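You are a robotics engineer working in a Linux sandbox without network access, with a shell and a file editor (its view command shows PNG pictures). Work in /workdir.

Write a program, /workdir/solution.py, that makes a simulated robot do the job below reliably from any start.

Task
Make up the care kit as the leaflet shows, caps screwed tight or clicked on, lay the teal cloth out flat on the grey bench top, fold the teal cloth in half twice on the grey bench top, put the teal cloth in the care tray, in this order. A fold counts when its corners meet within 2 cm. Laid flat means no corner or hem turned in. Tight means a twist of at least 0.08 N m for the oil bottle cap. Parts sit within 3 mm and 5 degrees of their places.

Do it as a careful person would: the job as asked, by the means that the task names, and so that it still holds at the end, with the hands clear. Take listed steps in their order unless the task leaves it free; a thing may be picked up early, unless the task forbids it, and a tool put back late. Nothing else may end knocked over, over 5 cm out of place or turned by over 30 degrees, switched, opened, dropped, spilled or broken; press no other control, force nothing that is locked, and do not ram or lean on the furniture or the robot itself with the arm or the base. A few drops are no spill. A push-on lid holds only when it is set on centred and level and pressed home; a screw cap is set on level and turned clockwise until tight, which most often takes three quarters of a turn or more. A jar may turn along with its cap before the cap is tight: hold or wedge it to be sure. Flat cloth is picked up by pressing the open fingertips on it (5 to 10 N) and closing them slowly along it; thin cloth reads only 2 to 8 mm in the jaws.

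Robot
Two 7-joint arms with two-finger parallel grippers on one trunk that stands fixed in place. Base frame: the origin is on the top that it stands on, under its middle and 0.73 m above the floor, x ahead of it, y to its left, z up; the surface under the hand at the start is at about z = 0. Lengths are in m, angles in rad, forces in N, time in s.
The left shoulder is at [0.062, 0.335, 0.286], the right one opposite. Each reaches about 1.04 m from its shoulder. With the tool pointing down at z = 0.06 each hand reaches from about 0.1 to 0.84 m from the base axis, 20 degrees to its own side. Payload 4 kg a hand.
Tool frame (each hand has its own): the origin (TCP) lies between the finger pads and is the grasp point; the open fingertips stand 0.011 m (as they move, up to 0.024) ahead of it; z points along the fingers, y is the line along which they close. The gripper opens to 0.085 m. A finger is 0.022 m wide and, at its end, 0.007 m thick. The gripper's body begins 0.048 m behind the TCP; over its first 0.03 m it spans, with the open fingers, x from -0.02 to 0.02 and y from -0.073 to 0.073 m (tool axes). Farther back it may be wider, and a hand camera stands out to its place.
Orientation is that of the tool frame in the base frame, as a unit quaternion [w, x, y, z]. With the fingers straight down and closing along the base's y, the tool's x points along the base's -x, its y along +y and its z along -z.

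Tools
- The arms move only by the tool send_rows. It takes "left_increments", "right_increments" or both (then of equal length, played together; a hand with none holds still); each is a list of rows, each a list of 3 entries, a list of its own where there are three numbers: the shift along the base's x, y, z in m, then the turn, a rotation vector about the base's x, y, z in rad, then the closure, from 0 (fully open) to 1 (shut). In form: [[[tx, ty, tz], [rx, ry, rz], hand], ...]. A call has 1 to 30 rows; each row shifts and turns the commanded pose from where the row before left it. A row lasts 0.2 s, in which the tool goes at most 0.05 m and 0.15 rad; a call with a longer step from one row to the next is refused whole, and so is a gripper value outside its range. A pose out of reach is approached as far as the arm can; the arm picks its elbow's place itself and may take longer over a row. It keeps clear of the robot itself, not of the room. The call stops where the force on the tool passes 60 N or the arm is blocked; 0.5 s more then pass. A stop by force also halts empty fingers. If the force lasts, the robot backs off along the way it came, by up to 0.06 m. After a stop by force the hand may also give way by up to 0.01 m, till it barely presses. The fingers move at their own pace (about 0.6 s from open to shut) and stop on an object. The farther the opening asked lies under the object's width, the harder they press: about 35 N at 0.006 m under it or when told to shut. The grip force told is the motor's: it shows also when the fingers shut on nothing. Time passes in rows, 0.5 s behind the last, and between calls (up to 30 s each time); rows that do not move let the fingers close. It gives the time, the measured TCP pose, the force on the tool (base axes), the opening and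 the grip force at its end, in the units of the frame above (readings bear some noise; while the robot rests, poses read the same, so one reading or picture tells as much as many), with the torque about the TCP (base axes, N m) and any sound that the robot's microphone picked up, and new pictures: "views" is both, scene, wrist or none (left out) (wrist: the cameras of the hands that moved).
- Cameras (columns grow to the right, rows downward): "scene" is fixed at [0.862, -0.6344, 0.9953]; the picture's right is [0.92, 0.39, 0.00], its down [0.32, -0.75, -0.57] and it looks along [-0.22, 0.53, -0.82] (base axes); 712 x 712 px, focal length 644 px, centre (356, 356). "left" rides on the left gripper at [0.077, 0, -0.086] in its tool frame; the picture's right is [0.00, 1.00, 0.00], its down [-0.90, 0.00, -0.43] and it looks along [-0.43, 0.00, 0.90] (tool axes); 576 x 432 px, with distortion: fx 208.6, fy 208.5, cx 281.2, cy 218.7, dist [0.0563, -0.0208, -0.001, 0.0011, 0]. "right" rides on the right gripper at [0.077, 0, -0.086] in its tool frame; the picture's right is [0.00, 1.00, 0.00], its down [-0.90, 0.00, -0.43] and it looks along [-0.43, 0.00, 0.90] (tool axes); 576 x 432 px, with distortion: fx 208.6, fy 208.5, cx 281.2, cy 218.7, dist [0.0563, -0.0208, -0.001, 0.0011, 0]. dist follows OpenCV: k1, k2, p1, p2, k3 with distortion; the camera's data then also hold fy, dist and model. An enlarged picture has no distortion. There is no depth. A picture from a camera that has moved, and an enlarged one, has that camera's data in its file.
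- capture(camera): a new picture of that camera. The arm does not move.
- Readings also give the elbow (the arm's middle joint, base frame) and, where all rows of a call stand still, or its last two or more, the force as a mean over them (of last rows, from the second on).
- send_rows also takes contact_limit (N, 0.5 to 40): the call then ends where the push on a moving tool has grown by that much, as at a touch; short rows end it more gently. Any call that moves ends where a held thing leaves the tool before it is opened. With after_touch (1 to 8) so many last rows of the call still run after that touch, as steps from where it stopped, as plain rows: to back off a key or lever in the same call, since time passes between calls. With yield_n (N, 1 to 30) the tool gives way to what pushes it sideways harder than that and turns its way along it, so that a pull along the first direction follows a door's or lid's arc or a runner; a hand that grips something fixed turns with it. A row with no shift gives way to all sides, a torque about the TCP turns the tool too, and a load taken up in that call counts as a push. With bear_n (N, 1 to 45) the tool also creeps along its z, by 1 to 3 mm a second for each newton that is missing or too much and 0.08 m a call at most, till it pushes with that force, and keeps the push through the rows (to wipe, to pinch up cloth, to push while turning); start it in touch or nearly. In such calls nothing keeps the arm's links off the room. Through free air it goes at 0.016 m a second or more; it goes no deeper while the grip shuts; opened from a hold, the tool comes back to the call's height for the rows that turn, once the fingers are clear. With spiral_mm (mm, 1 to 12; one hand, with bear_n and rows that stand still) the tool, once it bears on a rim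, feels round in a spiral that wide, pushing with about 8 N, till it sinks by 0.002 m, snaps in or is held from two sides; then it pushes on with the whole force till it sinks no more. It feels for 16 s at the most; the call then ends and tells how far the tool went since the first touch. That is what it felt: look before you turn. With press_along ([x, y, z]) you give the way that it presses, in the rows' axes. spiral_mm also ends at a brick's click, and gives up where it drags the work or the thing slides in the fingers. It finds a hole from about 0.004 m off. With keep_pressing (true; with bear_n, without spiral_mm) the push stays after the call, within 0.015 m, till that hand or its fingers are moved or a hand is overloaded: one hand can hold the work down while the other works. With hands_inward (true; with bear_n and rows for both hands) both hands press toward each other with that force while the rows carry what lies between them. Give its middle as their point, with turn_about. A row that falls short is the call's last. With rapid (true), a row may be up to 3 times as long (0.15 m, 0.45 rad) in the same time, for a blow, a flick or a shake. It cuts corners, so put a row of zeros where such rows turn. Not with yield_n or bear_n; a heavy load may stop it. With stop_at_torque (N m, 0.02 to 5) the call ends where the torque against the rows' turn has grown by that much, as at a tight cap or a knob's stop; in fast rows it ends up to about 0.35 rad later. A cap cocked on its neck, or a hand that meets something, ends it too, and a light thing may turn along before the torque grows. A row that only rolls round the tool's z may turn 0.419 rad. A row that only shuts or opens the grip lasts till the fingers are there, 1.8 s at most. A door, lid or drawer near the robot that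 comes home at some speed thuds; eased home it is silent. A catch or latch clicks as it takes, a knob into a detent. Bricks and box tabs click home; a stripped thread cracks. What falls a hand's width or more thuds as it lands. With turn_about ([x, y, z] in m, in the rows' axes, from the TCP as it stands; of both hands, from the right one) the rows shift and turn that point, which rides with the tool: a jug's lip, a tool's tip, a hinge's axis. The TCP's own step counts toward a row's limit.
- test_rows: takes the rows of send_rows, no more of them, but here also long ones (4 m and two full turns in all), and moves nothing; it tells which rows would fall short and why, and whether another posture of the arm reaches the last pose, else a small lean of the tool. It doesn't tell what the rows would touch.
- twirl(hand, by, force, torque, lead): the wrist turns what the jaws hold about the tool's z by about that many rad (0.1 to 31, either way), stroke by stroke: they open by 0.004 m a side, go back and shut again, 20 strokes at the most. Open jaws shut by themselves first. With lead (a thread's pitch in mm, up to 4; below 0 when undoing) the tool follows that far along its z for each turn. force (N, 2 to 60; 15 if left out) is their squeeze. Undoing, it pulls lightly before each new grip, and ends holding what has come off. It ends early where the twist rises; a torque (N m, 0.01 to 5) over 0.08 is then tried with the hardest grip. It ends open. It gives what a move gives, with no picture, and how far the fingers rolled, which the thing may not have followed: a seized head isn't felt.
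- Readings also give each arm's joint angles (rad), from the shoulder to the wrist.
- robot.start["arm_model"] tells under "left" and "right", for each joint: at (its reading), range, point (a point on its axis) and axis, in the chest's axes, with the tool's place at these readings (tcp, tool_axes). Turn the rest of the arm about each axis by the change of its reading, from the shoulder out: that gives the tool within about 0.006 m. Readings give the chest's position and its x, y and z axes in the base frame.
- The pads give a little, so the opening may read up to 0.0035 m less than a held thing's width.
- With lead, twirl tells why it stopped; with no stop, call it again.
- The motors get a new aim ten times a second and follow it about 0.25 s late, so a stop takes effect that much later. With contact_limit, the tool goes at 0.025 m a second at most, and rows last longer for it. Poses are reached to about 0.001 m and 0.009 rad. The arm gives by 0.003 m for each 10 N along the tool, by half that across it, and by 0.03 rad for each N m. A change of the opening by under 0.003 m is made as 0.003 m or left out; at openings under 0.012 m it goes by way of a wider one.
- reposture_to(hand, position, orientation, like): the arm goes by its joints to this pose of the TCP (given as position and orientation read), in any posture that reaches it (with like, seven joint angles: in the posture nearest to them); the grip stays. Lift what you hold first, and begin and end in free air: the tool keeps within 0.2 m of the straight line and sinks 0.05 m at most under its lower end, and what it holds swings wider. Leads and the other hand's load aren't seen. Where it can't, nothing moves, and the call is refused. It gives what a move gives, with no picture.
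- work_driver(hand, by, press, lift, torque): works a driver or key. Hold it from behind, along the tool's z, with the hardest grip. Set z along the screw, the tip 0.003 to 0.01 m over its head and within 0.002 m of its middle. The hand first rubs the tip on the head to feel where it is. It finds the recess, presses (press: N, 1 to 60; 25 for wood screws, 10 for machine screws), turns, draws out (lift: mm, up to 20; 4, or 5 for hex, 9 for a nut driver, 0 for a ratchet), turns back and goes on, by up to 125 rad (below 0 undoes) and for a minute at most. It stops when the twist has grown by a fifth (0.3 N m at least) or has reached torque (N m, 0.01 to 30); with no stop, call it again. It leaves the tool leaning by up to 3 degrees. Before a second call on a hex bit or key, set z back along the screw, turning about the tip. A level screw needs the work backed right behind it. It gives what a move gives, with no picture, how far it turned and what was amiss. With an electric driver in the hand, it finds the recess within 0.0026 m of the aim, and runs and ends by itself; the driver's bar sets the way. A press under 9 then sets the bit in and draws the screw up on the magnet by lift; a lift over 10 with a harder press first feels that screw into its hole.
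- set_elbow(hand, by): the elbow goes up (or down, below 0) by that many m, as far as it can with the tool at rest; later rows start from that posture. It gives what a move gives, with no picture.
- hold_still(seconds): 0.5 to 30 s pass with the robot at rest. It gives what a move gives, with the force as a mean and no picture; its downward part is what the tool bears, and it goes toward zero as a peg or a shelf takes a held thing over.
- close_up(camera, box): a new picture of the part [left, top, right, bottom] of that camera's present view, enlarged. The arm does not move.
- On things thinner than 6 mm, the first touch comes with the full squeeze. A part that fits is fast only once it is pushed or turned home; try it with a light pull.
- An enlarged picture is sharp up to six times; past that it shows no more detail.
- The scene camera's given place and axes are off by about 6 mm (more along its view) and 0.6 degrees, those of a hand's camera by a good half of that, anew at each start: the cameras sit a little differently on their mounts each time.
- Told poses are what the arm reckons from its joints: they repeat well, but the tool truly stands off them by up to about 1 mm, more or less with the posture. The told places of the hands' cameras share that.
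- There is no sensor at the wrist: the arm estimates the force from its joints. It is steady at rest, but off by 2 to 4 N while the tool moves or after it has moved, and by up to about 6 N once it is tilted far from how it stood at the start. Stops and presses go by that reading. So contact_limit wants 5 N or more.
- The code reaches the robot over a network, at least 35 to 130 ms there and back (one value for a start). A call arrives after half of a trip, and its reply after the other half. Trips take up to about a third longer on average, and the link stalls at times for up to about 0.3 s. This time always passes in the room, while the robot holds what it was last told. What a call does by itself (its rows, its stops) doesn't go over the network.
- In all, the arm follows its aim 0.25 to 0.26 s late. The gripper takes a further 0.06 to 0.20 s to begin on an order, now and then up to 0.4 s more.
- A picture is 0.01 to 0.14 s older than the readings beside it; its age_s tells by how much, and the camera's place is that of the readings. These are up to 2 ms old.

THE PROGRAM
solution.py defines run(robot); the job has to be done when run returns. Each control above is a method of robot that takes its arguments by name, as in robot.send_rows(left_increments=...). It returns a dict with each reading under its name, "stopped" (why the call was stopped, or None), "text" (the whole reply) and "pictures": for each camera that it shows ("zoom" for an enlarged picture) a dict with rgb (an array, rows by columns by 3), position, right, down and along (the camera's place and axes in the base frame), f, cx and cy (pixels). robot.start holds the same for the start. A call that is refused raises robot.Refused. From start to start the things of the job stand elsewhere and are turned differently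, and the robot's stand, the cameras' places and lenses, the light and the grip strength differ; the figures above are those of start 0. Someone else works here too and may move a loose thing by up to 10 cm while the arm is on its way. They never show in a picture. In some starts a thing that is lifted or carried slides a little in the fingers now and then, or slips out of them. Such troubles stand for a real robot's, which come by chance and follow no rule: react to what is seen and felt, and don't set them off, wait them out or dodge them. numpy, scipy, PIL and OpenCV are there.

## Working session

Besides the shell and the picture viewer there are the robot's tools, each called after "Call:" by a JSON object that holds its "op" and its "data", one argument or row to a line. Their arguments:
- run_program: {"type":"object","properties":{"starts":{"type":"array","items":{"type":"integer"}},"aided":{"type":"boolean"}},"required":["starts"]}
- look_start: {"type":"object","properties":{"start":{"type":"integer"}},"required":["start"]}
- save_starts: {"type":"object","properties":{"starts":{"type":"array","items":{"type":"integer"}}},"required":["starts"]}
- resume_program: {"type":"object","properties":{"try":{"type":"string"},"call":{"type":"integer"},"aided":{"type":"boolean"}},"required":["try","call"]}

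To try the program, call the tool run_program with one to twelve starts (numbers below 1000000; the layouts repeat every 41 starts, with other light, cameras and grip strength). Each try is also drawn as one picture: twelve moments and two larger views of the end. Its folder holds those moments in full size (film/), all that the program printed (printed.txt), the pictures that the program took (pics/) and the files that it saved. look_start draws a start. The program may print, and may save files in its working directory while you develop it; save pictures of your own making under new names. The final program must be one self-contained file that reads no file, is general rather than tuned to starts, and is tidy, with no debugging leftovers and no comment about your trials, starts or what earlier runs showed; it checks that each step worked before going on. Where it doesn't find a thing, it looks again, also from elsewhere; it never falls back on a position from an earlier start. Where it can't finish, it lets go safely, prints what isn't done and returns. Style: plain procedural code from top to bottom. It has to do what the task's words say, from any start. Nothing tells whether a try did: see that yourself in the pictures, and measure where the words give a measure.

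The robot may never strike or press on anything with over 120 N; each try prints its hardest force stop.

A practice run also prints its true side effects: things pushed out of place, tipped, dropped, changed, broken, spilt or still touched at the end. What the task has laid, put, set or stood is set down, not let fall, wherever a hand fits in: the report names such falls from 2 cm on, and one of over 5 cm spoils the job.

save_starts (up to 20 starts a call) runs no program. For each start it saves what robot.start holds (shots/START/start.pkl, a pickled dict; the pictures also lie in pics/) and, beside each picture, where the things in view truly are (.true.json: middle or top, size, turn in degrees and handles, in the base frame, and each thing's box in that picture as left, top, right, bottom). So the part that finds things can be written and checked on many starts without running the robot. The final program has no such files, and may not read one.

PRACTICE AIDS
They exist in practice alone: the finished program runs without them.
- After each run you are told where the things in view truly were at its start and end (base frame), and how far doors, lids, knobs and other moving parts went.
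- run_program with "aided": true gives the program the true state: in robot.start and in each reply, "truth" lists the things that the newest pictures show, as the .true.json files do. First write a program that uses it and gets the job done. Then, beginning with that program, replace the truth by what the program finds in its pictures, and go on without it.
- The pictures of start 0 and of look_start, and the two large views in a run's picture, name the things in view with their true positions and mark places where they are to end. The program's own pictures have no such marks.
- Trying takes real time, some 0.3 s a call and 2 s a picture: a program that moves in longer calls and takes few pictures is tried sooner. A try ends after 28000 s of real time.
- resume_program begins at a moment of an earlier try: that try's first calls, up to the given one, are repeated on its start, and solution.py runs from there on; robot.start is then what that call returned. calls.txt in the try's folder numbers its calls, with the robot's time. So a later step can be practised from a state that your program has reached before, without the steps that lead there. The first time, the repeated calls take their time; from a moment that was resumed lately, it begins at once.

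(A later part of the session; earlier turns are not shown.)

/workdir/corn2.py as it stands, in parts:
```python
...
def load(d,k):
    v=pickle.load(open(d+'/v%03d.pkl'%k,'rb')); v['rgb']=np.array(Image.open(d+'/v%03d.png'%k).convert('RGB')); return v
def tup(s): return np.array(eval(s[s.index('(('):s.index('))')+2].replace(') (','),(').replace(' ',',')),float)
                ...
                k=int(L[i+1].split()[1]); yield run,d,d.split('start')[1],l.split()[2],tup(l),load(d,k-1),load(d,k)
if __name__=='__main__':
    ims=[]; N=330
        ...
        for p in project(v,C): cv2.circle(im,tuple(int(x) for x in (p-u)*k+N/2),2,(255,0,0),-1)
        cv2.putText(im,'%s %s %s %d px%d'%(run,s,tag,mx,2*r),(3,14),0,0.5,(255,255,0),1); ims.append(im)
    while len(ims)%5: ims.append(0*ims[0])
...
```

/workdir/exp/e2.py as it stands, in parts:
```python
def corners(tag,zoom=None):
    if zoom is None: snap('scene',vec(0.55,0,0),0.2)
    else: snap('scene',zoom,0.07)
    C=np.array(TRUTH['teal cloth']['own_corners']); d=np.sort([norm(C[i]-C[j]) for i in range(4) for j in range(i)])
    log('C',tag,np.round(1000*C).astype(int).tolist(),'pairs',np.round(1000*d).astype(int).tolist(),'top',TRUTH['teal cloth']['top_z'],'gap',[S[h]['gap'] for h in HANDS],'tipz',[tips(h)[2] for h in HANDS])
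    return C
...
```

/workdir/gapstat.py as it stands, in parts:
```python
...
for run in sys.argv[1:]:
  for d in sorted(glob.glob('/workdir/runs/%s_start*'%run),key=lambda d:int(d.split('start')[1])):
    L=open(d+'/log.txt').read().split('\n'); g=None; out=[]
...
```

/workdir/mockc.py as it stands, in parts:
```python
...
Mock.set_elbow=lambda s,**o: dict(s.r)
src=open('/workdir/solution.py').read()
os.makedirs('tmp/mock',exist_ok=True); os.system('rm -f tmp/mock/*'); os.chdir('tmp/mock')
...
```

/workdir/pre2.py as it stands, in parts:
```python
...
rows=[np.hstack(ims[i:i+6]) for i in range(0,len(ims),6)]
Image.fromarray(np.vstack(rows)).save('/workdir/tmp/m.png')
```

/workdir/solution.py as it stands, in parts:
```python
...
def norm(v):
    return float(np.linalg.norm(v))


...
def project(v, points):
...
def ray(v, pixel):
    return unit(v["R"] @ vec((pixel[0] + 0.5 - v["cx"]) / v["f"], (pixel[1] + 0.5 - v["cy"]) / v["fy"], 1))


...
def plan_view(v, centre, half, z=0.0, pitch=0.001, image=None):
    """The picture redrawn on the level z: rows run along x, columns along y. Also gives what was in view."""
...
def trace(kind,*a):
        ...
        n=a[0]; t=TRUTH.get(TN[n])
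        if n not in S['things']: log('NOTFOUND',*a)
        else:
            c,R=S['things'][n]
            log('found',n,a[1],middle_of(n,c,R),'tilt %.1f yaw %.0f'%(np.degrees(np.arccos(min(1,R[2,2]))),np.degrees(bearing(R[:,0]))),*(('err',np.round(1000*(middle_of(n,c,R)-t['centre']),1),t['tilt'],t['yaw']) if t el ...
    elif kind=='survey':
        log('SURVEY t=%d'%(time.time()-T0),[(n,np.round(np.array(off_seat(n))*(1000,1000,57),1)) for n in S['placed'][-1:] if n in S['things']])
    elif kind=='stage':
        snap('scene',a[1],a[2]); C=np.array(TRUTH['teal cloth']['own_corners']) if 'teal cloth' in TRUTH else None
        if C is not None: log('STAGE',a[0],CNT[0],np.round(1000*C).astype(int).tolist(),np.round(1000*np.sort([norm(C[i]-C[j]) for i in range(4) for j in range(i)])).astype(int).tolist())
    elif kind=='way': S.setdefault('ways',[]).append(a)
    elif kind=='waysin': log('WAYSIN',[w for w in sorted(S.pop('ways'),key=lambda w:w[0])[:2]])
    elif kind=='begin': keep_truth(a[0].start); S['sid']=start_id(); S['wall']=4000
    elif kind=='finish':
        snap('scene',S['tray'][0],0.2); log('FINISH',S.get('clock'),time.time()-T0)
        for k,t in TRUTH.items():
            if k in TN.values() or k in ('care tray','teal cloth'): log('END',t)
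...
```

```bash
cd /workdir && cat > cv.py <<'EOF'
import sys,re,pickle,glob,numpy as np,cv2
from PIL import Image
exec(open('/workdir/solution.py').read())
def load(d,k):
    v=pickle.load(open(d+'/v%03d.pkl'%k,'rb')); v['rgb']=np.array(Image.open(d+'/v%03d.png'%k).convert('RGB')); return v
def cases(runs,tags):
  for run in runs:
    for d in sorted(glob.glob('/workdir/runs/%s_start*'%run),key=lambda d:int(d.split('start')[1])):
        try: L=open(d+'/corners.txt').read().strip().split('\n')
        except IOError: continue
        for l in L:
            c=eval(l,{'np':np})
            if c['tag'] in tags:
                for n,(k,ids) in enumerate(zip(c['ks'],c['ids'])):
                    vs=[load(d,i) for i in ids]; C=np.array(vs[0]['truth']['teal cloth']['own_corners']); K=np.array(c['K'])
                    if c['tag']=='fold1': C=C[np.argsort(np.linalg.norm(C-K[k],axis=1))[:2]]
                    yield dict(c,run=run,d=d,s=d.split('start')[1],n=n,k=k,K=K,vs=vs,C=C,mx=1000*max(norm(a-b) for a in C for b in C))
if __name__=='__main__':
    ims=[]; N=300; which=int(sys.argv[2]); side=sys.argv[3]
    for c in cases(sys.argv[4:],sys.argv[1].split(',')):
        if side!='-' and c['n']!=int(side): continue
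        v=c['vs'][which]; C=c['C']; m=np.median(C,0); half=0.04
        im,_=plan_view(v,m,half,c['z'],2*half/N)
        im=np.clip(im*(110/np.median(im[...,1])),0,255).astype(np.uint8)
        for p in C:
            u=project(v,p[None])[0]; r=ray(v,u); q=v['p']+r*(c['z']-v['p'][2])/r[2]; q=((q-m)[:2]+half)*N/2/half
            cv2.circle(im,(int(q[1]),int(q[0])),2,(255,0,0),-1); cv2.putText(im,'%d'%round(1000*p[2]),(int(q[1])+4,int(q[0])),0,0.35,(255,255,255),1)
        cv2.putText(im,'%s %s %s %d'%(c['run'],c['s'],c['tag'],c['mx']),(3,14),0,0.5,(255,255,0),1); ims.append(im)
    while len(ims)%6: ims.append(0*ims[0])
    Image.fromarray(np.vstack([np.hstack(ims[i:i+6]) for i in range(0,len(ims),6)])).save('/workdir/tmp/m.png')
EOF
python3 cv.py fold1 1 0 039
```

```text
(no output)
```

View /workdir/tmp/m.png

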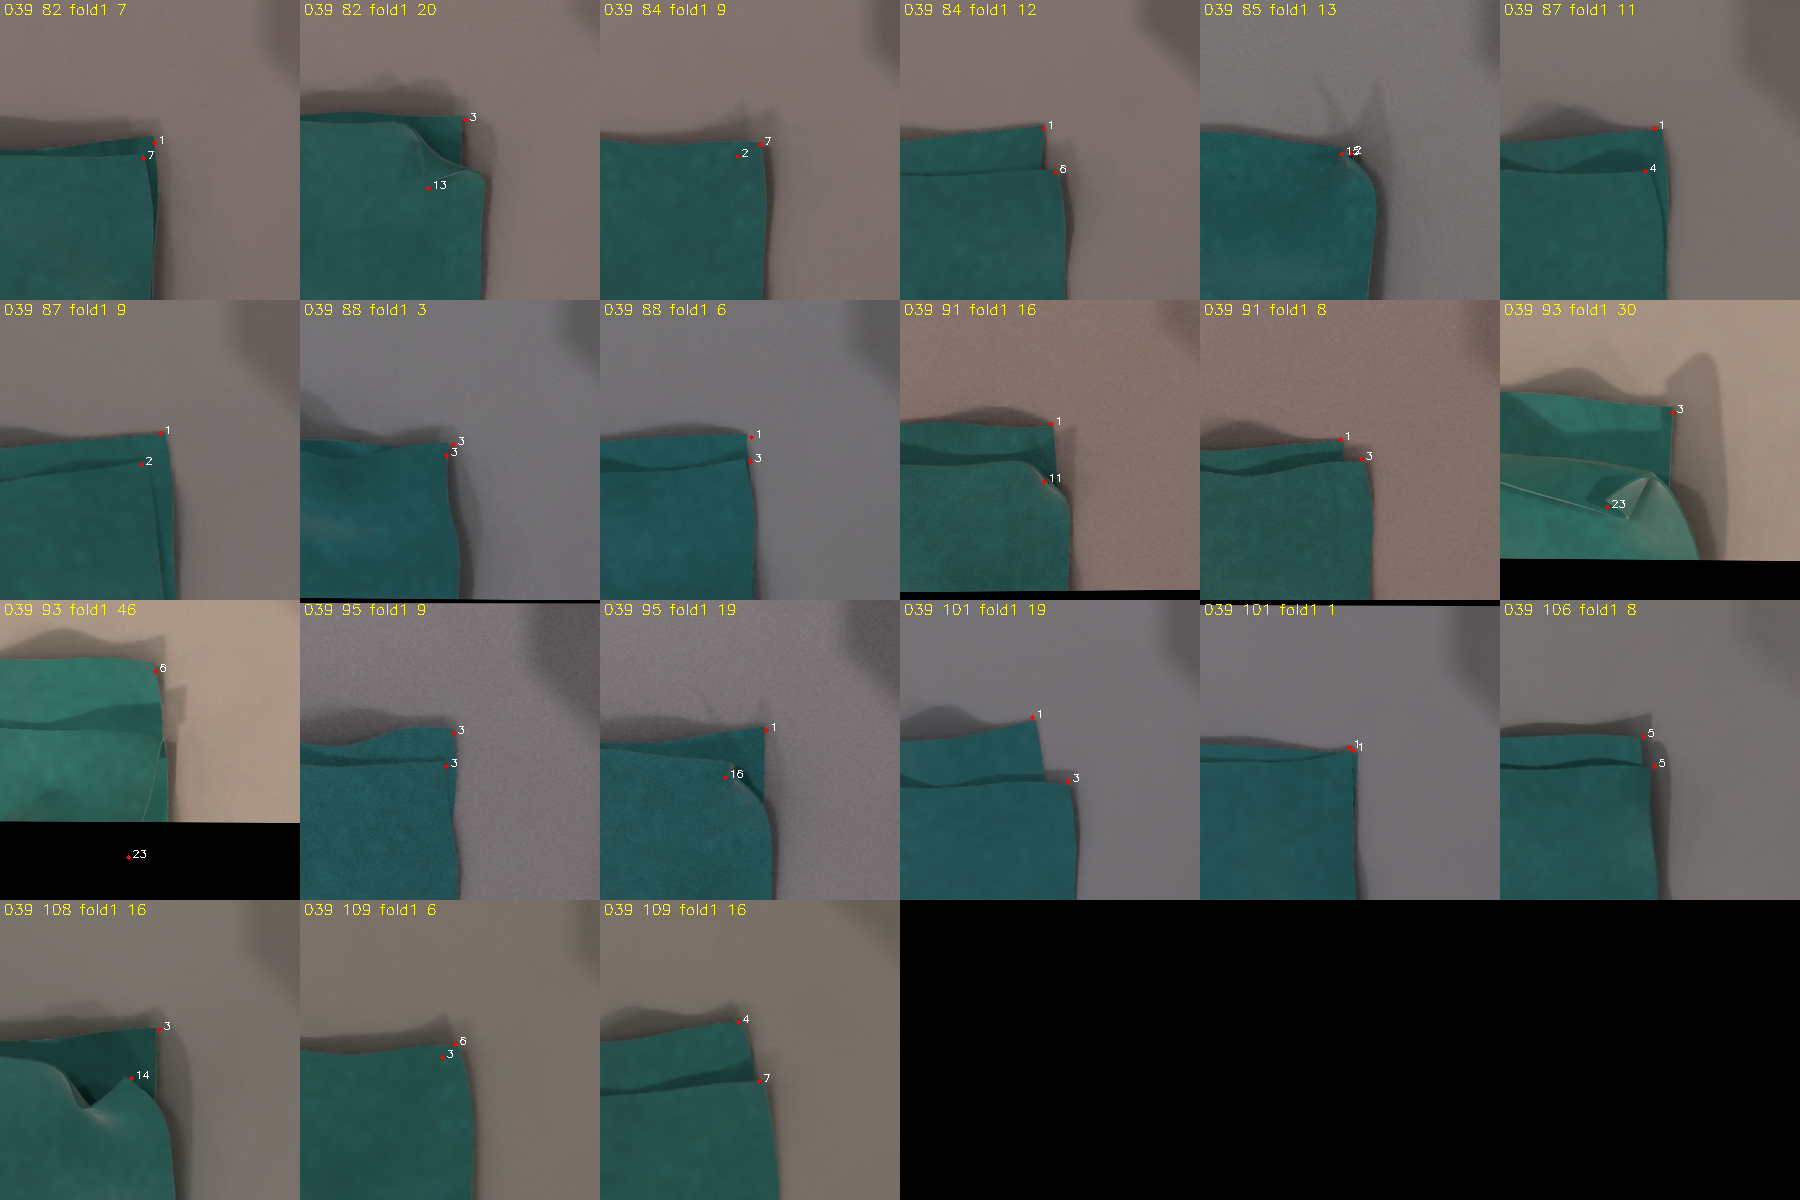

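```bash
cd /workdir && cat dec.py; python3 dec.py 039; echo; cat dec3.py | head -60
```

```text
import sys,re,glob,numpy as np
def tup(s): return np.array(eval(s[s.index('(('):s.index('))')+2].replace(') (','),(').replace(' ',',')),float)
def arrs(l): return [np.array(eval(x)) for x in re.findall(r'\[\[.*?\]\]',l)]
def f(a): return '('+' '.join('%3d'%x for x in np.round(a))+')'
T={1:[],2:[]}
for run in sys.argv[1:]:
  for d in sorted(glob.glob('/workdir/runs/%s_start*'%run),key=lambda d:int(d.split('start')[1])):
    L=open(d+'/log.txt').read().split('\n'); st={}
    for l in L:
        if l.startswith('TRUTH'):
            t=l.split()[2]; C=1000*tup(l)
            if t.startswith('slid') or t=='flat': st={'slid':C}
            if t in('fold1','fold2') and 'laid' in st and 'near' in st:
                n=int(t[-1]); H=st['hang']; o=np.argsort(H[:,2]); bot,top=o[:2],o[2:]
                s='%s %s %s'%(run,d.split('start')[1],t)
                if n==1:
                    top=top[np.argsort(-H[top,1])]; bot=bot[np.argsort(-H[bot,1])]; pairs=[(0,[top[0]],[bot[0]]),(1,[top[1]],[bot[1]])]
                else: pairs=[(1,top,bot)]
                for k,a,b in pairs:
                    m=lambda X,i:X[i].mean(0)
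                    grip=m(st['clamped'],a)-1000*st['first'][k]; slip=m(st['clamped'],a)-m(st['slid'],a)
                    seen=1000*st['near'][k]-m(H,b); drag=m(st['laid'],b)-m(H,b); laid=m(st['laid'],a)-m(st['laid'],b)
                    rel=m(C,a)-m(st['laid'],a); relb=m(C,b)-m(st['laid'],b); fin=m(C,a)-m(C,b)
                    s+=' | over %2d grip%s seen%s drag%s laid%s relT%s relB%s fin%s'%(m(st['slid'],a)[0]-739,f(grip),f(seen[:2]),f(drag[:2]),f(laid),f(rel[:2]),f(relb[:2]),f(fin))
                    T[n].append((k,np.r_[m(st['slid'],a)[0]-739,grip,seen[:2],drag[:2],laid,rel[:2],relb[:2],fin]))
                print(s)
        elif l.startswith('STAGE'): st[l.split()[1]]=tup(l)
        elif l.startswith('FOLD '): st['first']=arrs(l)[0]
        elif l.startswith('NEAR'): st['near']=arrs(l)[0]
np.set_printoptions(precision=1,suppress=True,linewidth=200)
for n,k in ((1,0),(1,1),(2,1)):
    A=np.array([x for kk,x in T[n] if kk==k]); print(n,k,len(A),'over grip3 seen2 drag2 laid3 relT2 relB2 fin3\n',A.mean(0),'\n',A.std(0))
039 82 fold1 | over 18 grip(  0  10  16) seen( -1  -1) drag( -6   1) laid( 13  -7  26) relT( -9   3) relB(  1  -2) fin(  3  -2   6) | over 15 grip( -2 -14   8) seen( -2  -5) drag(  0  -1) laid( 14  18  13) relT(-14 -11) relB( -1   0) fin(  1   7  12)
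039 82 fold2 | over 19 grip(  1 -11  14) seen( -3  -3) drag( -2   0) laid( 10  17  26) relT(-16 -16) relB(  0   0) fin( -6   1   1)
039 82 fold1 | over  9 grip( -6   5   4) seen( -1  -1) drag( -1   0) laid( 14 -13  13) relT(  2   5) relB(  0   0) fin( 16  -8  10) | over 22 grip(  2 -15  17) seen( -2  -3) drag( -1   0) laid(  9  11  26) relT( -7  -9) relB(  0   0) fin(  2   2   1)
039 82 fold2 | over 21 grip(  5 -13  20) seen( -7 -11) drag(  0   0) laid( -3   8  26) relT( -8 -14) relB( -4 -10) fin( -7   4   6)
039 84 fold1 | over 16 grip(  6  11  24) seen( -1   1) drag( -1   0) laid(  5  -3  26) relT( -9  10) relB(  0   0) fin( -4   7   5) | over 21 grip( -2 -15  14) seen( -1  -3) drag( -6   0) laid( 17  13  23) relT(-23  -9) relB(  1   0) fin( -7   4  -5)
039 84 fold2 | over 21 grip(  1 -17  16) seen( -5  -4) drag(  0   0) laid(  2  12  29) relT(-10 -13) relB(  0   0) fin( -8  -1   3)
039 84 fold1 | over 17 grip(  4  12  18) seen(  0  -1) drag(-10   1) laid( 14  -6  28) relT( -3  10) relB(  0   0) fin( 11   4   5) | over 20 grip(  0 -16  16) seen( -2  -3) drag(  1   1) laid(  5  11  26) relT( -5 -11) relB(  0  -1) fin(  0   1   4)
039 84 fold2 | over 19 grip(  0 -14  18) seen(  1  -3) drag(  0   0) laid(  8  12  33) relT(-24   7) relB(-12  17) fin( -4   2   4)
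039 85 fold1 | over 13 grip( -2   0   3) seen( -1   1) drag( -2   1) laid(  8 -15  12) relT(-10  15) relB(  0   0) fin( -2   0  13) | over 22 grip(  2 -11  13) seen( -3  -7) drag( -1  -1) laid(  5  15  22) relT(-20   0) relB( -1   3) fin(-14  12  -6)
039 85 fold2 | over 18 grip( -4  -5  -4) seen( -7  -9) drag(  0   0) laid( 14  14   8) relT(-12  -2) relB( -5   4) fin(  8  10   4)
039 87 fold1 | over 18 grip(  4   7  14) seen(  1   1) drag( -3   2) laid( 12 -10  25) relT( -1   8) relB(  0   0) fin( 11  -2   3) | over 21 grip(  2 -19  23) seen(  2   3) drag(  0   0) laid(  7  17  36) relT( -3 -16) relB(  0   0) fin(  4   1  17)
039 87 fold2 | over 20 grip(  2 -14  18) seen( -3  -4) drag( -4   0) laid( 10  13  32) relT(-20   6) relB( -8  12) fin( -2   7  12)
039 87 fold1 | over 16 grip(  6   6  12) seen(  1   1) drag( -4   0) laid(  9 -10  23) relT( -1   5) relB(  0   0) fin(  8  -5   1) | over 21 grip(-12 -23  20) seen(  2   3) drag(  0  -1) laid( 27  13  33) relT( -7 -15) relB(  0   0) fin( 20  -2   2)
039 87 fold2 | over 21 grip(  6  -9  13) seen( -3  -2) drag( -1   0) laid(  0  21  26) relT( -7 -12) relB(  0   0) fin( -7   9   5)
039 88 fold1 | over 18 grip(  6  -2   1) seen( -3  -2) drag( -1  -1) laid(  0 -18  11) relT( -3  20) relB(  0   0) fin( -3   2   0) | over 13 grip(  2 -16  17) seen(  1  -1) drag(  0   0) laid(  4  15  31) relT( -7  -9) relB(  1  -1) fin( -4   7  12)
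039 88 fold1 | over 18 grip(  2  12  19) seen( -2  -1) drag( -4   2) laid( 12  -6  29) relT( -6   7) relB(  0   1) fin(  6   0   2) | over 15 grip(  2 -16  20) seen(  0   0) drag(  0  -1) laid(  3  17  31) relT( -6 -11) relB(  0   0) fin( -3   6   8)
039 88 fold2 | over 19 grip(  4 -14  13) seen( -2  -4) drag(  0   0) laid(  5  14  28) relT( -7 -10) relB(  0   0) fin( -2   4   2)
039 91 fold1 | over 12 grip( -2  10   7) seen( -1   1) drag( -4   1) laid( 15 -11  24) relT( -2  11) relB(  0   0) fin( 13   0  10) | over 21 grip( -2 -17  17) seen( -1  -1) drag(  0   1) laid( 13  12  29) relT(-15  -6) relB(  0  -1) fin( -2   7   7)
039 91 fold2 | over 17 grip( -3 -16  18) seen(  0  -6) drag(  0   0) laid(  8   8  30) relT(-31  16) relB(-21  25) fin( -2  -2   2)
039 91 fold1 | over 18 grip(  2  12  21) seen( -1   1) drag( -4   1) laid( 13  -3  30) relT( -8   9) relB(  0   0) fin(  5   6   2) | over 18 grip(  2 -13  15) seen(  6  -6) drag( -1   0) laid( 13  12  28) relT(-10  -8) relB(  0   0) fin(  3   4   9)
039 91 fold2 | over 15 grip( -3 -17  16) seen( -3   1) drag( -3   1) laid(  8  15  30) relT(-18 -12) relB(  1   0) fin(-10   2   4)
039 93 fold1 | over  9 grip( -4  -2  -2) seen( -3   0) drag( -2   0) laid( 11 -19   6) relT(  9   7) relB(  0   0) fin( 20 -12  20) | over 17 grip(  0 -11  12) seen(  0   3) drag(  0   0) laid(  5  23  25) relT( -9 -10) relB(  0   0) fin( -4  13   3)
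039 93 fold1 | over 11 grip(  0   7  13) seen( -4  -1) drag( -7  -2) laid( 15  -6  18) relT( 27  -1) relB( -1  -3) fin( 43  -4  17) | over 20 grip(  2 -16  16) seen( -1   1) drag( -9  -1) laid( 16  16  28) relT( 28 -14) relB(  1  -4) fin( 43   6  25)
039 93 fold2 | over 21 grip(  6  11  12) seen( -5 -24) drag( -2   0) laid(  8  38   8) relT( -4  -3) relB(  0   2) fin(  5  33  -8)
039 95 fold1 | over 17 grip(  6   4   7) seen( -1  -1) drag( -1   0) laid(  7 -13  14) relT(  2  11) relB(  0   0) fin(  9  -2   0) | over 20 grip( -4 -19  18) seen(  0  -1) drag(  0   0) laid( 12  13  29) relT( -7 -16) relB(  0   0) fin(  5  -3   0)
039 95 fold2 | over 20 grip(  4 -14  21) seen( -3  -7) drag( -4   2) laid(  6   8  29) relT(-16 -14) relB(  0   0) fin(-11  -6   8)
039 95 fold1 | over 10 grip( -2   1   7) seen(  0  -1) drag(-10   5) laid( 16 -21  18) relT( -6  13) relB(  0   0) fin( 10  -8  15) | over 15 grip(  0 -11  17) seen( -4  -6) drag(  0   0) laid(  6  13  26) relT( -7  -7) relB(  0   0) fin( -1   6   7)
039 95 fold2 | over 19 grip( -3 -16  18) seen( -5  -5) drag(  0   0) laid(  8  10  24) relT(-12  -7) relB( -3  -2) fin( -1   4   8)
039 101 fold1 | over 15 grip( -6  14  19) seen(  2   2) drag(-10   1) laid( 25   1  30) relT( -8   9) relB(  0   0) fin( 17  10   2) | over 17 grip( -4 -19  18) seen(  2   3) drag(  2   0) laid( 15  16  30) relT(-11 -10) relB(  0   0) fin(  4   6   1)
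039 101 fold2 | over 17 grip( -2 -14  20) seen(  5  -6) drag(  0   0) laid( 18   9  30) relT(-23 -22) relB( -2   4) fin( -2 -17   0)
039 101 fold1 | over 18 grip(  0  13  20) seen(  2   1) drag(  0   0) laid( 14  -4  32) relT(-15   2) relB(  0  -1) fin( -1  -1   0) | over 14 grip( -8 -18  15) seen( -3 -11) drag( -1  -1) laid( 12   5  22) relT( -6  -5) relB( -2  -1) fin(  8   1   3)
039 101 fold2 | over 21 grip(  0 -11  15) seen(  0   1) drag(  0   0) laid(  8  20  32) relT( -8 -10) relB(  0   0) fin(  0  12   4)
039 106 fold1 | over 18 grip(  6   6  20) seen( -2  -1) drag( -4   1) laid( 10  -8  21) relT( -3  11) relB( -1   0) fin(  8   3   0) | over  7 grip( -8  -4   3) seen(  0   1) drag( -1   0) laid( 13  27  15) relT( -1  -6) relB(  0   0) fin( 12  21  10)
039 106 fold2 | over 12 grip( -5  -7  12) seen( -2  -8) drag(  0   0) laid(  8  16  19) relT( -6  -8) relB(  0   0) fin(  2   8  11)
039 108 fold1 | over 17 grip(  0   2   5) seen(  0  -1) drag( -8   3) laid( 20 -16  11) relT( -9  11) relB(  0   0) fin( 11  -5  11) | over 16 grip(  2 -12  15) seen(  0  -4) drag(  1  -1) laid(  4  15  27) relT( -5  -8) relB(  0   1) fin( -1   6   8)
039 108 fold2 | over 21 grip(  4 -12  20) seen( -6  -7) drag( -2  -1) laid(  0  14  29) relT(-10 -13) relB( -1  -1) fin( -8   2   6)
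039 109 fold1 | over 18 grip(  4   9  23) seen( -1   2) drag( -3   2) laid(  5  -5  28) relT( -8   9) relB(  1   0) fin( -4   4   3) | over 19 grip( -4 -17  16) seen(  1   6) drag( -2   1) laid( 16  19  29) relT(-24 -10) relB(  0   0) fin( -8   9   0)
039 109 fold1 | over 18 grip(  0  14  23) seen( -1   2) drag(-13   2) laid( 21  -1  31) relT( -6   7) relB(  0   0) fin( 15   6   3) | over 19 grip( -4 -18  18) seen( -5   6) drag(  2   2) laid(  6  17  32) relT( -9 -13) relB(  0  -1) fin( -3   5   6)
039 109 fold2 | over 17 grip(  0 -17  15) seen(  0  -7) drag(  0  -1) laid(  8  10  28) relT(-16   4) relB(-12  18) fin(  4  -3   4)
1 0 21 over grip3 seen2 drag2 laid3 relT2 relB2 fin3
 [15.4  1.1  7.2 13.  -0.7  0.1 -4.7  1.  12.3 -9.2 21.7 -3.2  8.7  0.  -0.2  9.1 -0.3  6.1] 
 [ 3.2  3.9  5.   7.9  1.3  1.1  3.6  1.4  5.6  6.   7.7  8.5  4.5  0.4  0.8 10.3  5.4  6. ]
1 1 21 over grip3 seen2 drag2 laid3 relT2 relB2 fin3
 [ 17.8  -1.5 -15.2  15.6  -0.5  -1.2  -0.8  -0.1  10.6  15.1  26.7  -8.   -9.7  -0.   -0.2   2.6   5.7   5.9] 
 [ 3.6  4.   4.   4.1  2.3  4.3  2.4  0.8  5.8  4.4  5.4 10.1  3.8  0.7  1.2 11.4  5.2  6.9]
2 1 18 over grip3 seen2 drag2 laid3 relT2 relB2 fin3
 [ 19.1   0.7 -11.6  15.3  -2.5  -6.1  -1.1  -0.1   7.1  14.5  25.9 -13.7  -6.8  -3.8   3.8  -2.9   3.9   4.4] 
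 [2.3 3.4 6.5 5.3 3.1 5.4 1.4 0.7 4.9 7.  7.1 7.1 9.5 5.7 8.4 5.1 9.6 4.4]

import sys,re,glob,numpy as np
def tup(s): return np.array(eval(s[s.index('(('):s.index('))')+2].replace(') (','),(').replace(' ',',')),float)
def arrs(l): return [np.array(eval(x)) for x in re.findall(r'\[\[.*?\]\]',l)]
R=[]
for run in sys.argv[1:]:
  for d in sorted(glob.glob('/workdir/runs/%s_start*'%run),key=lambda d:int(d.split('start')[1])):
    L=open(d+'/log.txt').read().split('\n'); st={}
    for i,l in enumerate(L):
        if l.startswith('TRUTH'):
            t=l.split()[2]; C=1000*tup(l)
            if t.startswith('slid') or t=='flat': st={'slid':C}
            if t=='fold2' and 'laid' in st and 'near' in st:
                H=st['hang']; o=np.argsort(H[:,2]); b,a=o[:2],o[2:]; m=lambda X,i:X[i].mean(0)
                n0,f0=1000*st['near0'],1000*st['far0']; n=1000*st['near']; fi=1000*st['first']
                r=[*(f0[:,0]-739),*(f0-n0)[:,0],*(n-n0)[:,0],*(n-n0)[:,1],fi[0,1]-fi[1,1],n[0,1]-n[1,1],(n-f0)[:,1].mean(),*st['z'],m(C,a)[0]-m(C,b)[0]]
                R.append((run+' '+d.split('start')[1],r))
        elif l.startswith('STAGE'): st[l.split()[1]]=tup(l)
        elif l.startswith('FOLD '): st['first']=arrs(l)[0]
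        elif l.startswith('EDGE'): st['near0'],st['far0']=arrs(l)[:2]
        elif l.startswith('NEAR'):
            st['near']=arrs(l)[0]; mv=[x for x in L[i-3:i] if x.startswith('  mv')][-1]; st['z']=[1000*eval(x)[2] for x in re.findall(r'\d (\[[^\]]*\]) e',mv)]
print('          overL   overR   lenL    lenR   drawL   drawR    dyL     dyR    span    nearW   skew    zL      zR     fin')
for s,r in sorted(R,key=lambda t:t[1][-1]): print('%8s'%s,' '.join('%7.1f'%x for x in r))
np.set_printoptions(precision=2,suppress=True,linewidth=200)
A=np.array([r for _,r in R]); print('corr',np.corrcoef(A.T)[-1])
names='overL overR lenL lenR drawL drawR dyL dyR span nearW skew zL zR'.split()
keep=abs(A[:,-1])<30; A=A[keep]; runs=np.array([s[:3] for s,_ in R])[keep]
D=np.column_stack([runs==r for r in sorted(set(runs))]).astype(float)
F={n:A[:,i] for i,n in enumerate(names)}; F['skew0']=F['skew']-(F['dyL']+F['dyR'])/2; F['draw']=(F['drawL']+F['drawR'])/2; F['dlen']=F['lenL']-F['lenR']
import itertools
y=A[:,-1]; res=[]
for k in (0,1,2):
  for c in itertools.combinations(F,k):
    X=np.column_stack([D]+[F[n]-F[n].mean() for n in c]); b=np.linalg.lstsq(X,y,rcond=None)[0]; Hh=X@np.linalg.pinv(X); loo=(y-X@b)/(1-np.diag(Hh))
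    res.append((np.sqrt((loo**2).mean()),c,b))
print(res[0]); [print(r) for r in sorted(res,key=lambda r:r[0])[:8]]
```

```bash
cd /workdir && python3 cv.py fold1 1 1 039
```

```text
(no output)
```

View /workdir/tmp/m.png

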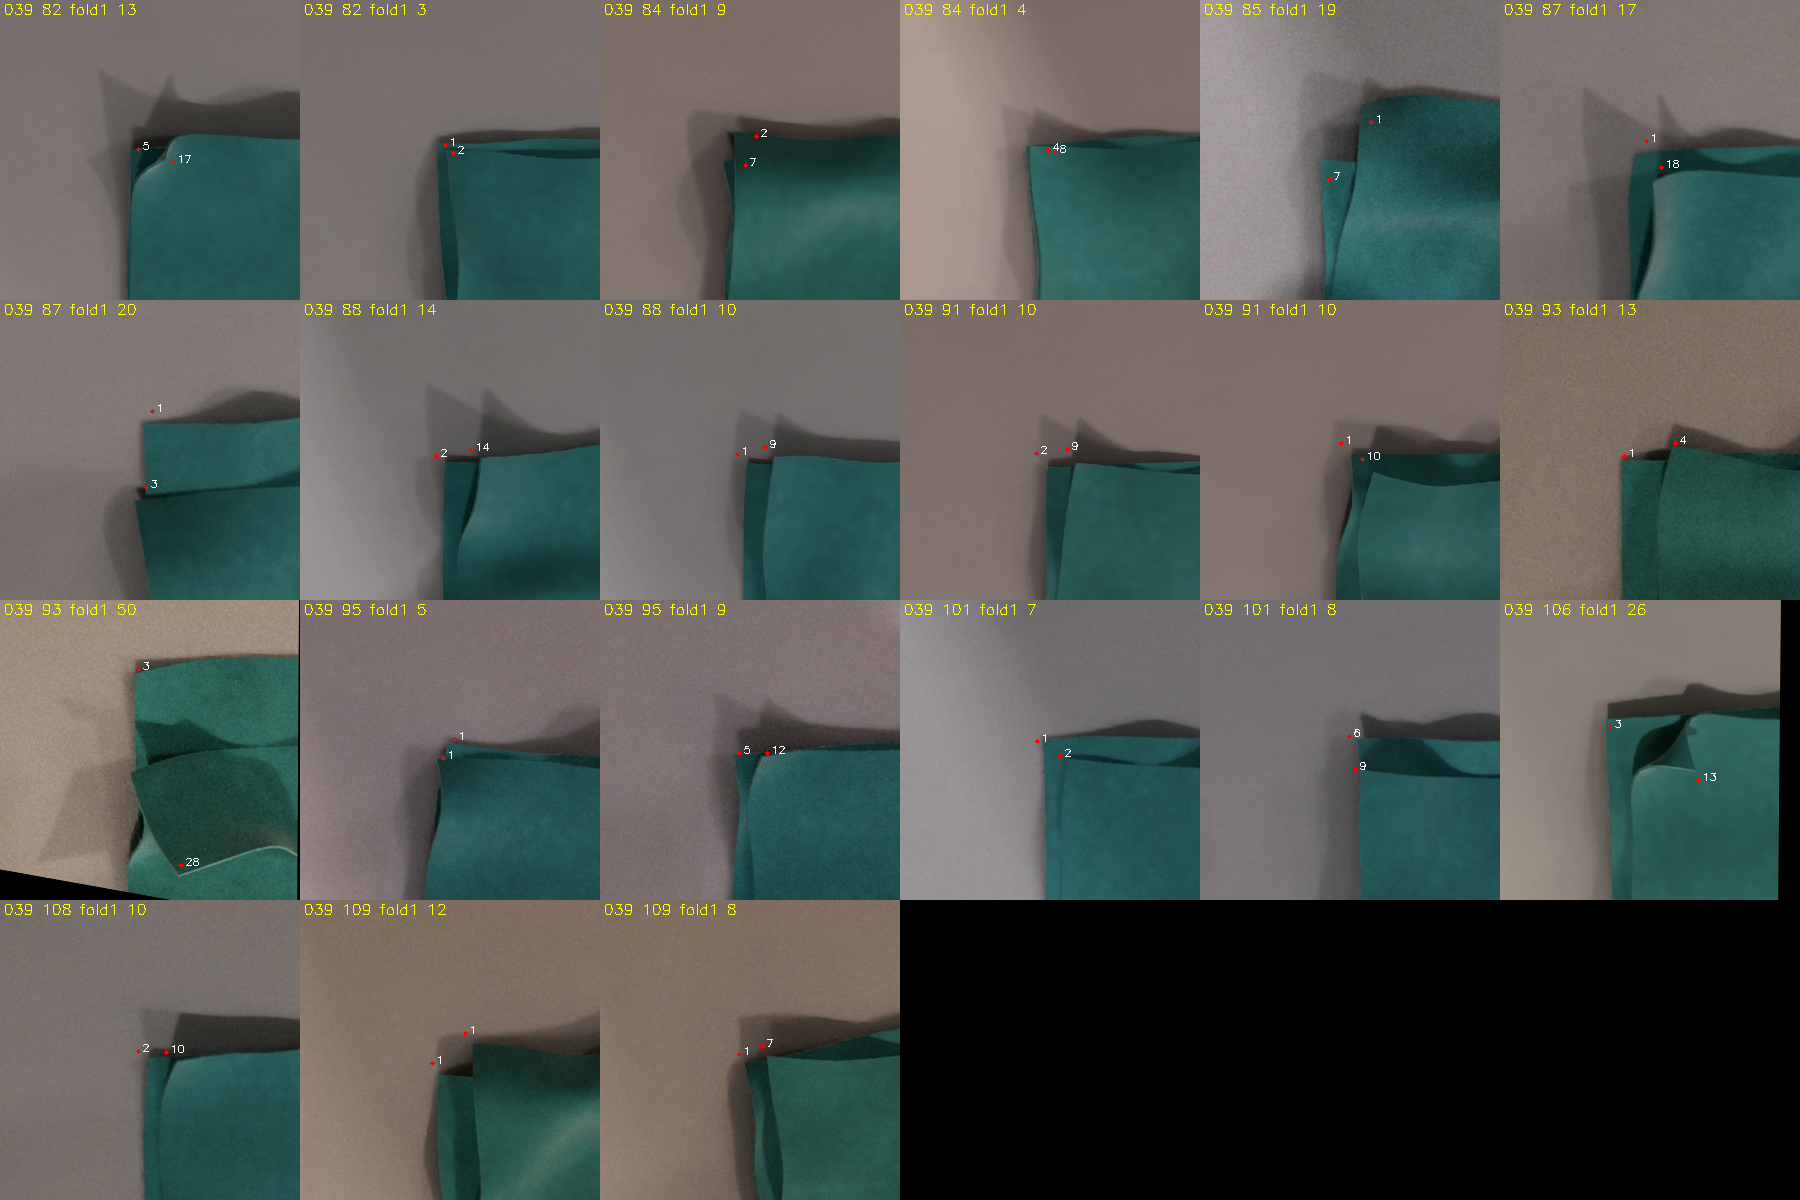

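```bash
cd /workdir && ls tmp | grep src_; for r in 036 037 038; do echo $r; python3 dec.py $r | tail -9; done; diff tmp/src_037/d_fold.py tmp/src_038/d_fold.py | cut -c1-220 | head -150
```

```text
src_016
src_019
src_021
src_022
src_026
src_029
src_031
src_032
src_033
src_034
src_035
src_036
src_037
src_037b
src_038
src_039
036
1 0 10 over grip3 seen2 drag2 laid3 relT2 relB2 fin3
 [14.5 -2.3  9.4 14.8 -1.2 -0.5 -9.1  0.3 18.9 -5.4 21.2 -6.7  6.4 -0.3  0.  12.5  1.   1.2] 
 [1.6 3.  3.4 5.1 2.2 1.2 3.9 0.9 6.2 4.4 7.  4.3 2.  0.5 0.9 6.9 5.  3.8]
1 1 10 over grip3 seen2 drag2 laid3 relT2 relB2 fin3
 [ 17.2  -3.1 -15.8  15.5  -0.8  -3.   -3.2  -0.8  12.7  10.9  25.6  -6.7  -8.6  -0.3  -0.2   6.3   2.5   2. ] 
 [1.1 4.8 2.7 2.2 2.7 7.1 2.3 1.  4.9 6.6 6.  2.4 2.5 0.5 0.4 5.3 5.1 3.1]
2 1 10 over grip3 seen2 drag2 laid3 relT2 relB2 fin3
 [ 19.9   2.4 -10.1  13.5  -1.6  -8.1  -5.3  -0.1  14.7  14.   26.6 -11.8  -2.4  -5.    7.8   7.8   3.9   3.5] 
 [ 2.5  3.6  4.1  5.5  3.2  3.1  4.7  2.5  9.4 10.9  3.3  8.4 11.9  6.1 10.6 11.1 13.1  4.3]
037
1 0 11 over grip3 seen2 drag2 laid3 relT2 relB2 fin3
 [15.4  3.   7.7 13.  -1.  -0.2 -5.5  1.2  9.7 -4.5 22.6 -5.3  6.4  0.1  0.1  4.4  1.8  3.2] 
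 [2.1 2.5 2.5 4.7 1.5 0.8 3.1 1.  3.3 3.7 2.9 3.4 3.1 0.5 0.3 3.1 2.7 4.4]
1 1 11 over grip3 seen2 drag2 laid3 relT2 relB2 fin3
 [ 17.5  -1.7 -15.5  16.3  -1.3  -2.5   0.4   0.    8.6  14.7  27.   -9.3 -10.6   0.2  -0.3  -0.8   4.4   4.5] 
 [2.7 3.7 2.8 3.2 1.9 4.5 1.8 0.4 3.8 5.  3.2 5.4 4.1 0.4 0.6 5.1 5.4 4.9]
2 1 11 over grip3 seen2 drag2 laid3 relT2 relB2 fin3
 [ 19.2  -0.8 -14.9  16.5  -2.3  -3.   -0.5   0.    5.2  13.9  30.5 -11.4 -13.3  -0.2  -0.8  -5.9   1.4   3. ] 
 [2.2 2.9 2.1 1.6 2.7 2.2 0.7 0.4 4.2 2.3 3.3 5.9 1.9 1.  1.2 5.8 2.4 2.1]
038
1 0 17 over grip3 seen2 drag2 laid3 relT2 relB2 fin3
 [13.9 -0.6  7.8 12.3 -1.3  0.  -5.2  1.1 12.8 -3.9 20.5 -4.5  7.4  0.   0.1  8.3  3.3  2.4] 
 [2.5 4.6 3.7 5.7 2.2 1.  4.3 1.1 5.6 5.4 7.4 4.1 1.6 0.5 0.9 6.  4.9 5.1]
1 1 17 over grip3 seen2 drag2 laid3 relT2 relB2 fin3
 [ 16.8  -2.9 -15.7  15.2  -0.4  -0.3   0.5   0.1  10.8  16.7  26.5  -9.   -9.7  -0.1   0.1   1.9   6.9   4.8] 
 [2.7 3.6 2.3 2.9 2.  4.3 2.7 1.3 5.  4.2 3.4 3.8 3.  0.3 0.8 4.2 3.8 3.3]
2 1 14 over grip3 seen2 drag2 laid3 relT2 relB2 fin3
 [ 17.6  -1.4 -14.5  15.9  -2.3  -4.2  -0.6  -0.4   8.1  13.4  27.5 -12.5  -8.   -3.    3.5  -1.4   2.    4.8] 
 [ 2.1  2.9  4.3  3.9  2.7  5.3  1.8  0.9  3.8  5.   5.5  8.8 11.   5.7  9.4  7.8  6.1  3.3]
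5,6c5,6
< T = dict(over={1: vec(0.016, 0.019), 2: vec(0.017, 0.022), 4: vec(0.019, 0.027)}, x=vec(0.0155, 0.0175), bite=vec(0.018, 0.022), slant=vec(0.62, 0.8),
<          roll0=0.2, deep=vec(0.02, 0.028), gap=0.06)
---
> OVERHANG = {1: vec(0.016, 0.019), 2: vec(0.017, 0.022), 4: vec(0.019, 0.027)}
> BITE, SLANT, ROLL, SCOOP_GAP = vec(0.018, 0.022), vec(0.62, 0.8), 0.2, 0.06
77c77
<     heights = ((35, 79, 112, 119, 106, 75, 38, 11, 0), (40, 91, 119, 125, 119, 95, 53, 17, 0))[layers - 1]
---
>     heights = ((35, 79, 112, 119, 106, 75, 38, 11, 0), (40, 91, 119, 123, 114, 88, 48, 15, 0))[layers - 1]
98,99c98,99
<     limit, over = left_limit(), T["over"][layers]
<     for _ in range(5):
---
>     limit, over = left_limit(), OVERHANG[layers]
>     for go_round in range(6):
101d100
<         seen = far[:, 0] - EDGE
104c103
<         trace("EDGE", goal, near, far, seen, excess)
---
>         trace("EDGE", goal, near, far, excess)
106c105
<             if -0.004 < excess.min() and excess.max() < 0.005:
---
>             if -0.0035 - 0.0005 * go_round < excess.min() and excess.max() < 0.004 + 0.0015 * go_round:
128,131c127,130
<     def leg(aside, z, gap=T["gap"], speed=0.05):
<         return both(points + (aside * SIDES.T).T * EY + np.outer(z * np.ones(2), EZ), T["slant"], rolls + T["roll0"], gap, speed)
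<     entry, deep = T["bite"] * (1 - np.sin(T["slant"])), -0.003 - T["deep"]
<     beside = [both(points + vec(-0.06, 0, 0.18) + 0.1 * EY * SIDES, T["slant"], 1.25 * rolls + T["roll0"], T["gap"], 0.24),
---
>     def leg(aside, z, gap=SCOOP_GAP, speed=0.05):
>         return both(points + (aside * SIDES.T).T * EY + np.outer(z * np.ones(2), EZ), SLANT, rolls + ROLL, gap, speed)
>     entry, deep = BITE * (1 - np.sin(SLANT)), vec(-0.023, -0.031)
>     beside = [both(points + vec(-0.06, 0, 0.18) + 0.1 * EY * SIDES, SLANT, 1.25 * rolls + ROLL, SCOOP_GAP, 0.24),
133,134c132,133
<     under = [leg(entry, deep, speed=0.06), leg(entry, -0.003 - T["bite"] * np.cos(T["slant"])), leg(0, 0, speed=0.04)]
<     shut = [leg(0, 0, gap) for gap in (*np.linspace(T["gap"], 0.015, 6)[1:], 0)]
---
>     under = [leg(entry, deep, speed=0.06), leg(entry, -0.003 - BITE * np.cos(SLANT)), leg(0, 0, speed=0.04)]
>     shut = [leg(0, 0, gap) for gap in (*np.linspace(SCOOP_GAP, 0.015, 6)[1:], 0)]
138c137
< def take_corners(far, rolls):
---
> def take_corners(far, rolls, thickness):
141c140
<     Gives the places of these fingertips, or None with both hands empty and clear.
---
>     Gives the places of these fingertips; or None, with both hands empty and clear, if the right one holds less than thickness.
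143c142
<     points = np.column_stack([EDGE + T["x"], far[:, 1] - T["bite"] * SIDES[:, 0], (0.003, 0.003)])
---
>     points = np.column_stack([EDGE + vec(0.0155, 0.0175), far[:, 1] - BITE * SIDES[:, 0], (0.003, 0.003)])
153c152
<         taken = taken and done(move(*steps, {"rows": 3})) and holds(h)
---
>         taken = taken and done(move(*steps, {"rows": 3})) and holds(h) and S["right"]["gap"] > thickness
162c161
< def at_the_corners(P, ahead, layers, rolls):
---
> def at_the_corners(P, ahead, layers, rolls, thickness=0.0):
169c168
<         points = take_corners(corners[1], rolls)
---
>         points = take_corners(corners[1], rolls, thickness)
193,194c192,217
< def fold(P, ahead, layers):
<     """Folds the side that faces ahead over onto the opposite one, and gives the outline then."""
---
> def fanning(v, K, k, z):
>     """How far the top layer's hems, which show as sharp lines, lie inside the outline beside its corner k."""
>     sides, depths, insets = (unit(K[k - 1] - K[k]), unit(K[k - 3] - K[k])), np.arange(-0.012, 0.035, 0.0005)[:, None], []
>     for across, along in (sides, sides[::-1]):
>         patch = at(K[k], z) + depths[:, None] * across + np.arange(0.016, 0.04, 0.0005)[:, None] * along
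>         uv = project(v, patch).astype(np.float32)
>         green, cloth = (cv2.remap(image, uv[..., 0], uv[..., 1], cv2.INTER_LINEAR)
>                         for image in (v["rgb"][..., 1].astype(np.float32), tinted(v, "cloth")))
>         step = abs(ndimage.gaussian_filter(np.log(green + 2), (1.3, 3), order=(1, 0)))
>         lines = (step > 0.026) & (step == ndimage.maximum_filter1d(step, 7, axis=0))
>         insets.append(np.median(np.where(lines, depths, -1).max(0) - depths[np.argmax(cloth > 0.5, 0), 0]))
>     return max(insets)
> 
> 
> def lies_folded(P, length, loose, z, slack):
>     """Whether the cloth is a clean oblong of this length, with its layers together at the corners nearest the points loose."""
>     K, stray = four_sides(P)
>     over = np.sort(sides_of(K)) - (CLOTH / 2, CLOTH / 2, length, length)
>     v = snap("left", P.mean(0), 0.6 * length + 0.03, 0.0)
>     fan = max(fanning(v, K, np.argmin(np.linalg.norm(K - p, axis=1)), z) for p in loose)
>     trace("FOLDED", spread(P), over, stray, fan)
>     return -0.019 - slack < over.min() and over.max() < 0.013 + slack and max(stray, fan) < 0.0115 + slack
> 
> 
> def fold(P, ahead, layers, slack):
>     """Folds the side that faces ahead over onto the opposite one; gives the outline then, or None unless the corners meet."""
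196,198c219,227
<     if taken:
<         near, far, first = taken
<         offset = (far - first) * (1, -1, 0) + ((0.008, 0.008, 0.013), (0.0045, 0.006, 0.015))[layers - 1] - 0.001 * EY * SIDES
---
>     if not taken:
>         return None
>     near, far, first = taken
>     offset = (far - first) * (1, -1, 0) + ((0.008, 0.008, 0.013), (0.006, 0.006, 0.015))[layers - 1] - 0.001 * EY * SIDES
>     over, out = folding(first, near + offset, layers)
>     trace("FOLD", first, near + offset, [room(np.vstack(points_of(h, over + out)), ["bench"]) for h in HANDS])
>     if carry(over[:4] + [{"rows": 2}]):
>         near = near_corners(near)
>         trace("stage", "hang", (first + near).mean(0) / 2 + 0.05 * EZ, 0.2)
200,209c229,238
<         trace("FOLD", first, near + offset, [room(np.vstack(points_of(h, over + out)), ["bench"]) for h in HANDS])
<         if carry(over[:4] + [{"rows": 2}]):
<             near = near_corners(near)
<             trace("stage", "hang", (first + near).mean(0) / 2 + 0.05 * EZ, 0.2)
<             over, out = folding(first, near + offset, layers)
<             if carry(over[4:]):
<                 trace("stage", "laid", near.mean(0) + 0.05 * EX, 0.2)
<         move(*out)
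<         S["trailing"] = -EX
<     return look_at_cloth()
---
>     if not done(move(*over[4:])):
>         move(over[-1], contact_limit=15)
>     trace("stage", "laid", near.mean(0) + 0.05 * EX, 0.2)
>     move(*out)
>     S["trailing"] = -EX
>     P = look_at_cloth()
>     show(P, [], "fold%d" % layers)
>     overshoot = near[1, 0] - corners_from(P, EX)[0][1, 0]
>     trace("OVERSHOOT", overshoot)
>     return P if lies_folded(P, CLOTH / layers, near[layers - 1:], 0.003, slack) and overshoot < 0.013 + slack else None
217c246
<     for way, *slants in itertools.product((R[:, 0], R[:, 1], -R[:, 0], -R[:, 1]), *[(0.65, 0.55, 0.42, 0.3)] * 2):
---
>     for way, shy, *slants in itertools.product((R[:, 0], R[:, 1], -R[:, 0], -R[:, 1]), (0, 0.012), *[(0.65, 0.55, 0.42, 0.3)] * 2):
219,220c248,249
<             ends = c + R @ vec(0, -0.036, 0.02) + (reach - CLOTH / 4 - 0.004) * way + half * SIDES * np.cross(EZ, way)
<             legs = [both(ends - back * way + z * EZ, np.maximum(slants, 0.55 * roll), roll, gap, 0.14, way) for back, z, roll, gap in path]
---
>             ends = c + R @ vec(0, -0.036 - shy, 0.02) + (reach - CLOTH / 4 - 0.004) * way + half * SIDES * np.cross(EZ, way)
>             legs = [hanging(ends - back * way + z * EZ, np.maximum(slants, 0.55 * roll), roll, gap, way) for back, z, roll, gap in path]
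223,240c252,277
<             spans = [arm_span(h, *legs[-1][h][:2]) for h in HANDS]
<             skew = sum(abs(legs[-1][h][1][:, 2] @ way) for h in HANDS)
<             cost = skew + 0.5 * abs(bearing(way)) - sum(slants) + 500 * max(0, 0.003 - room(np.vstack(hands).reshape(-1, 3))) + 200 * max(0, 0.012 - apart)
<             ways.append((cost + 50 * max(0, max(spans) - 0.69), legs, slants, bearing(way), room(np.vstack(hands).reshape(-1, 3)), apart, skew))
<     ways = sorted(ways, key=lambda way: way[0])
<     trace("WAYSIN", [w[:1] + w[2:] for w in ways[:2]])
<     return [way[1] for way in ways]
```

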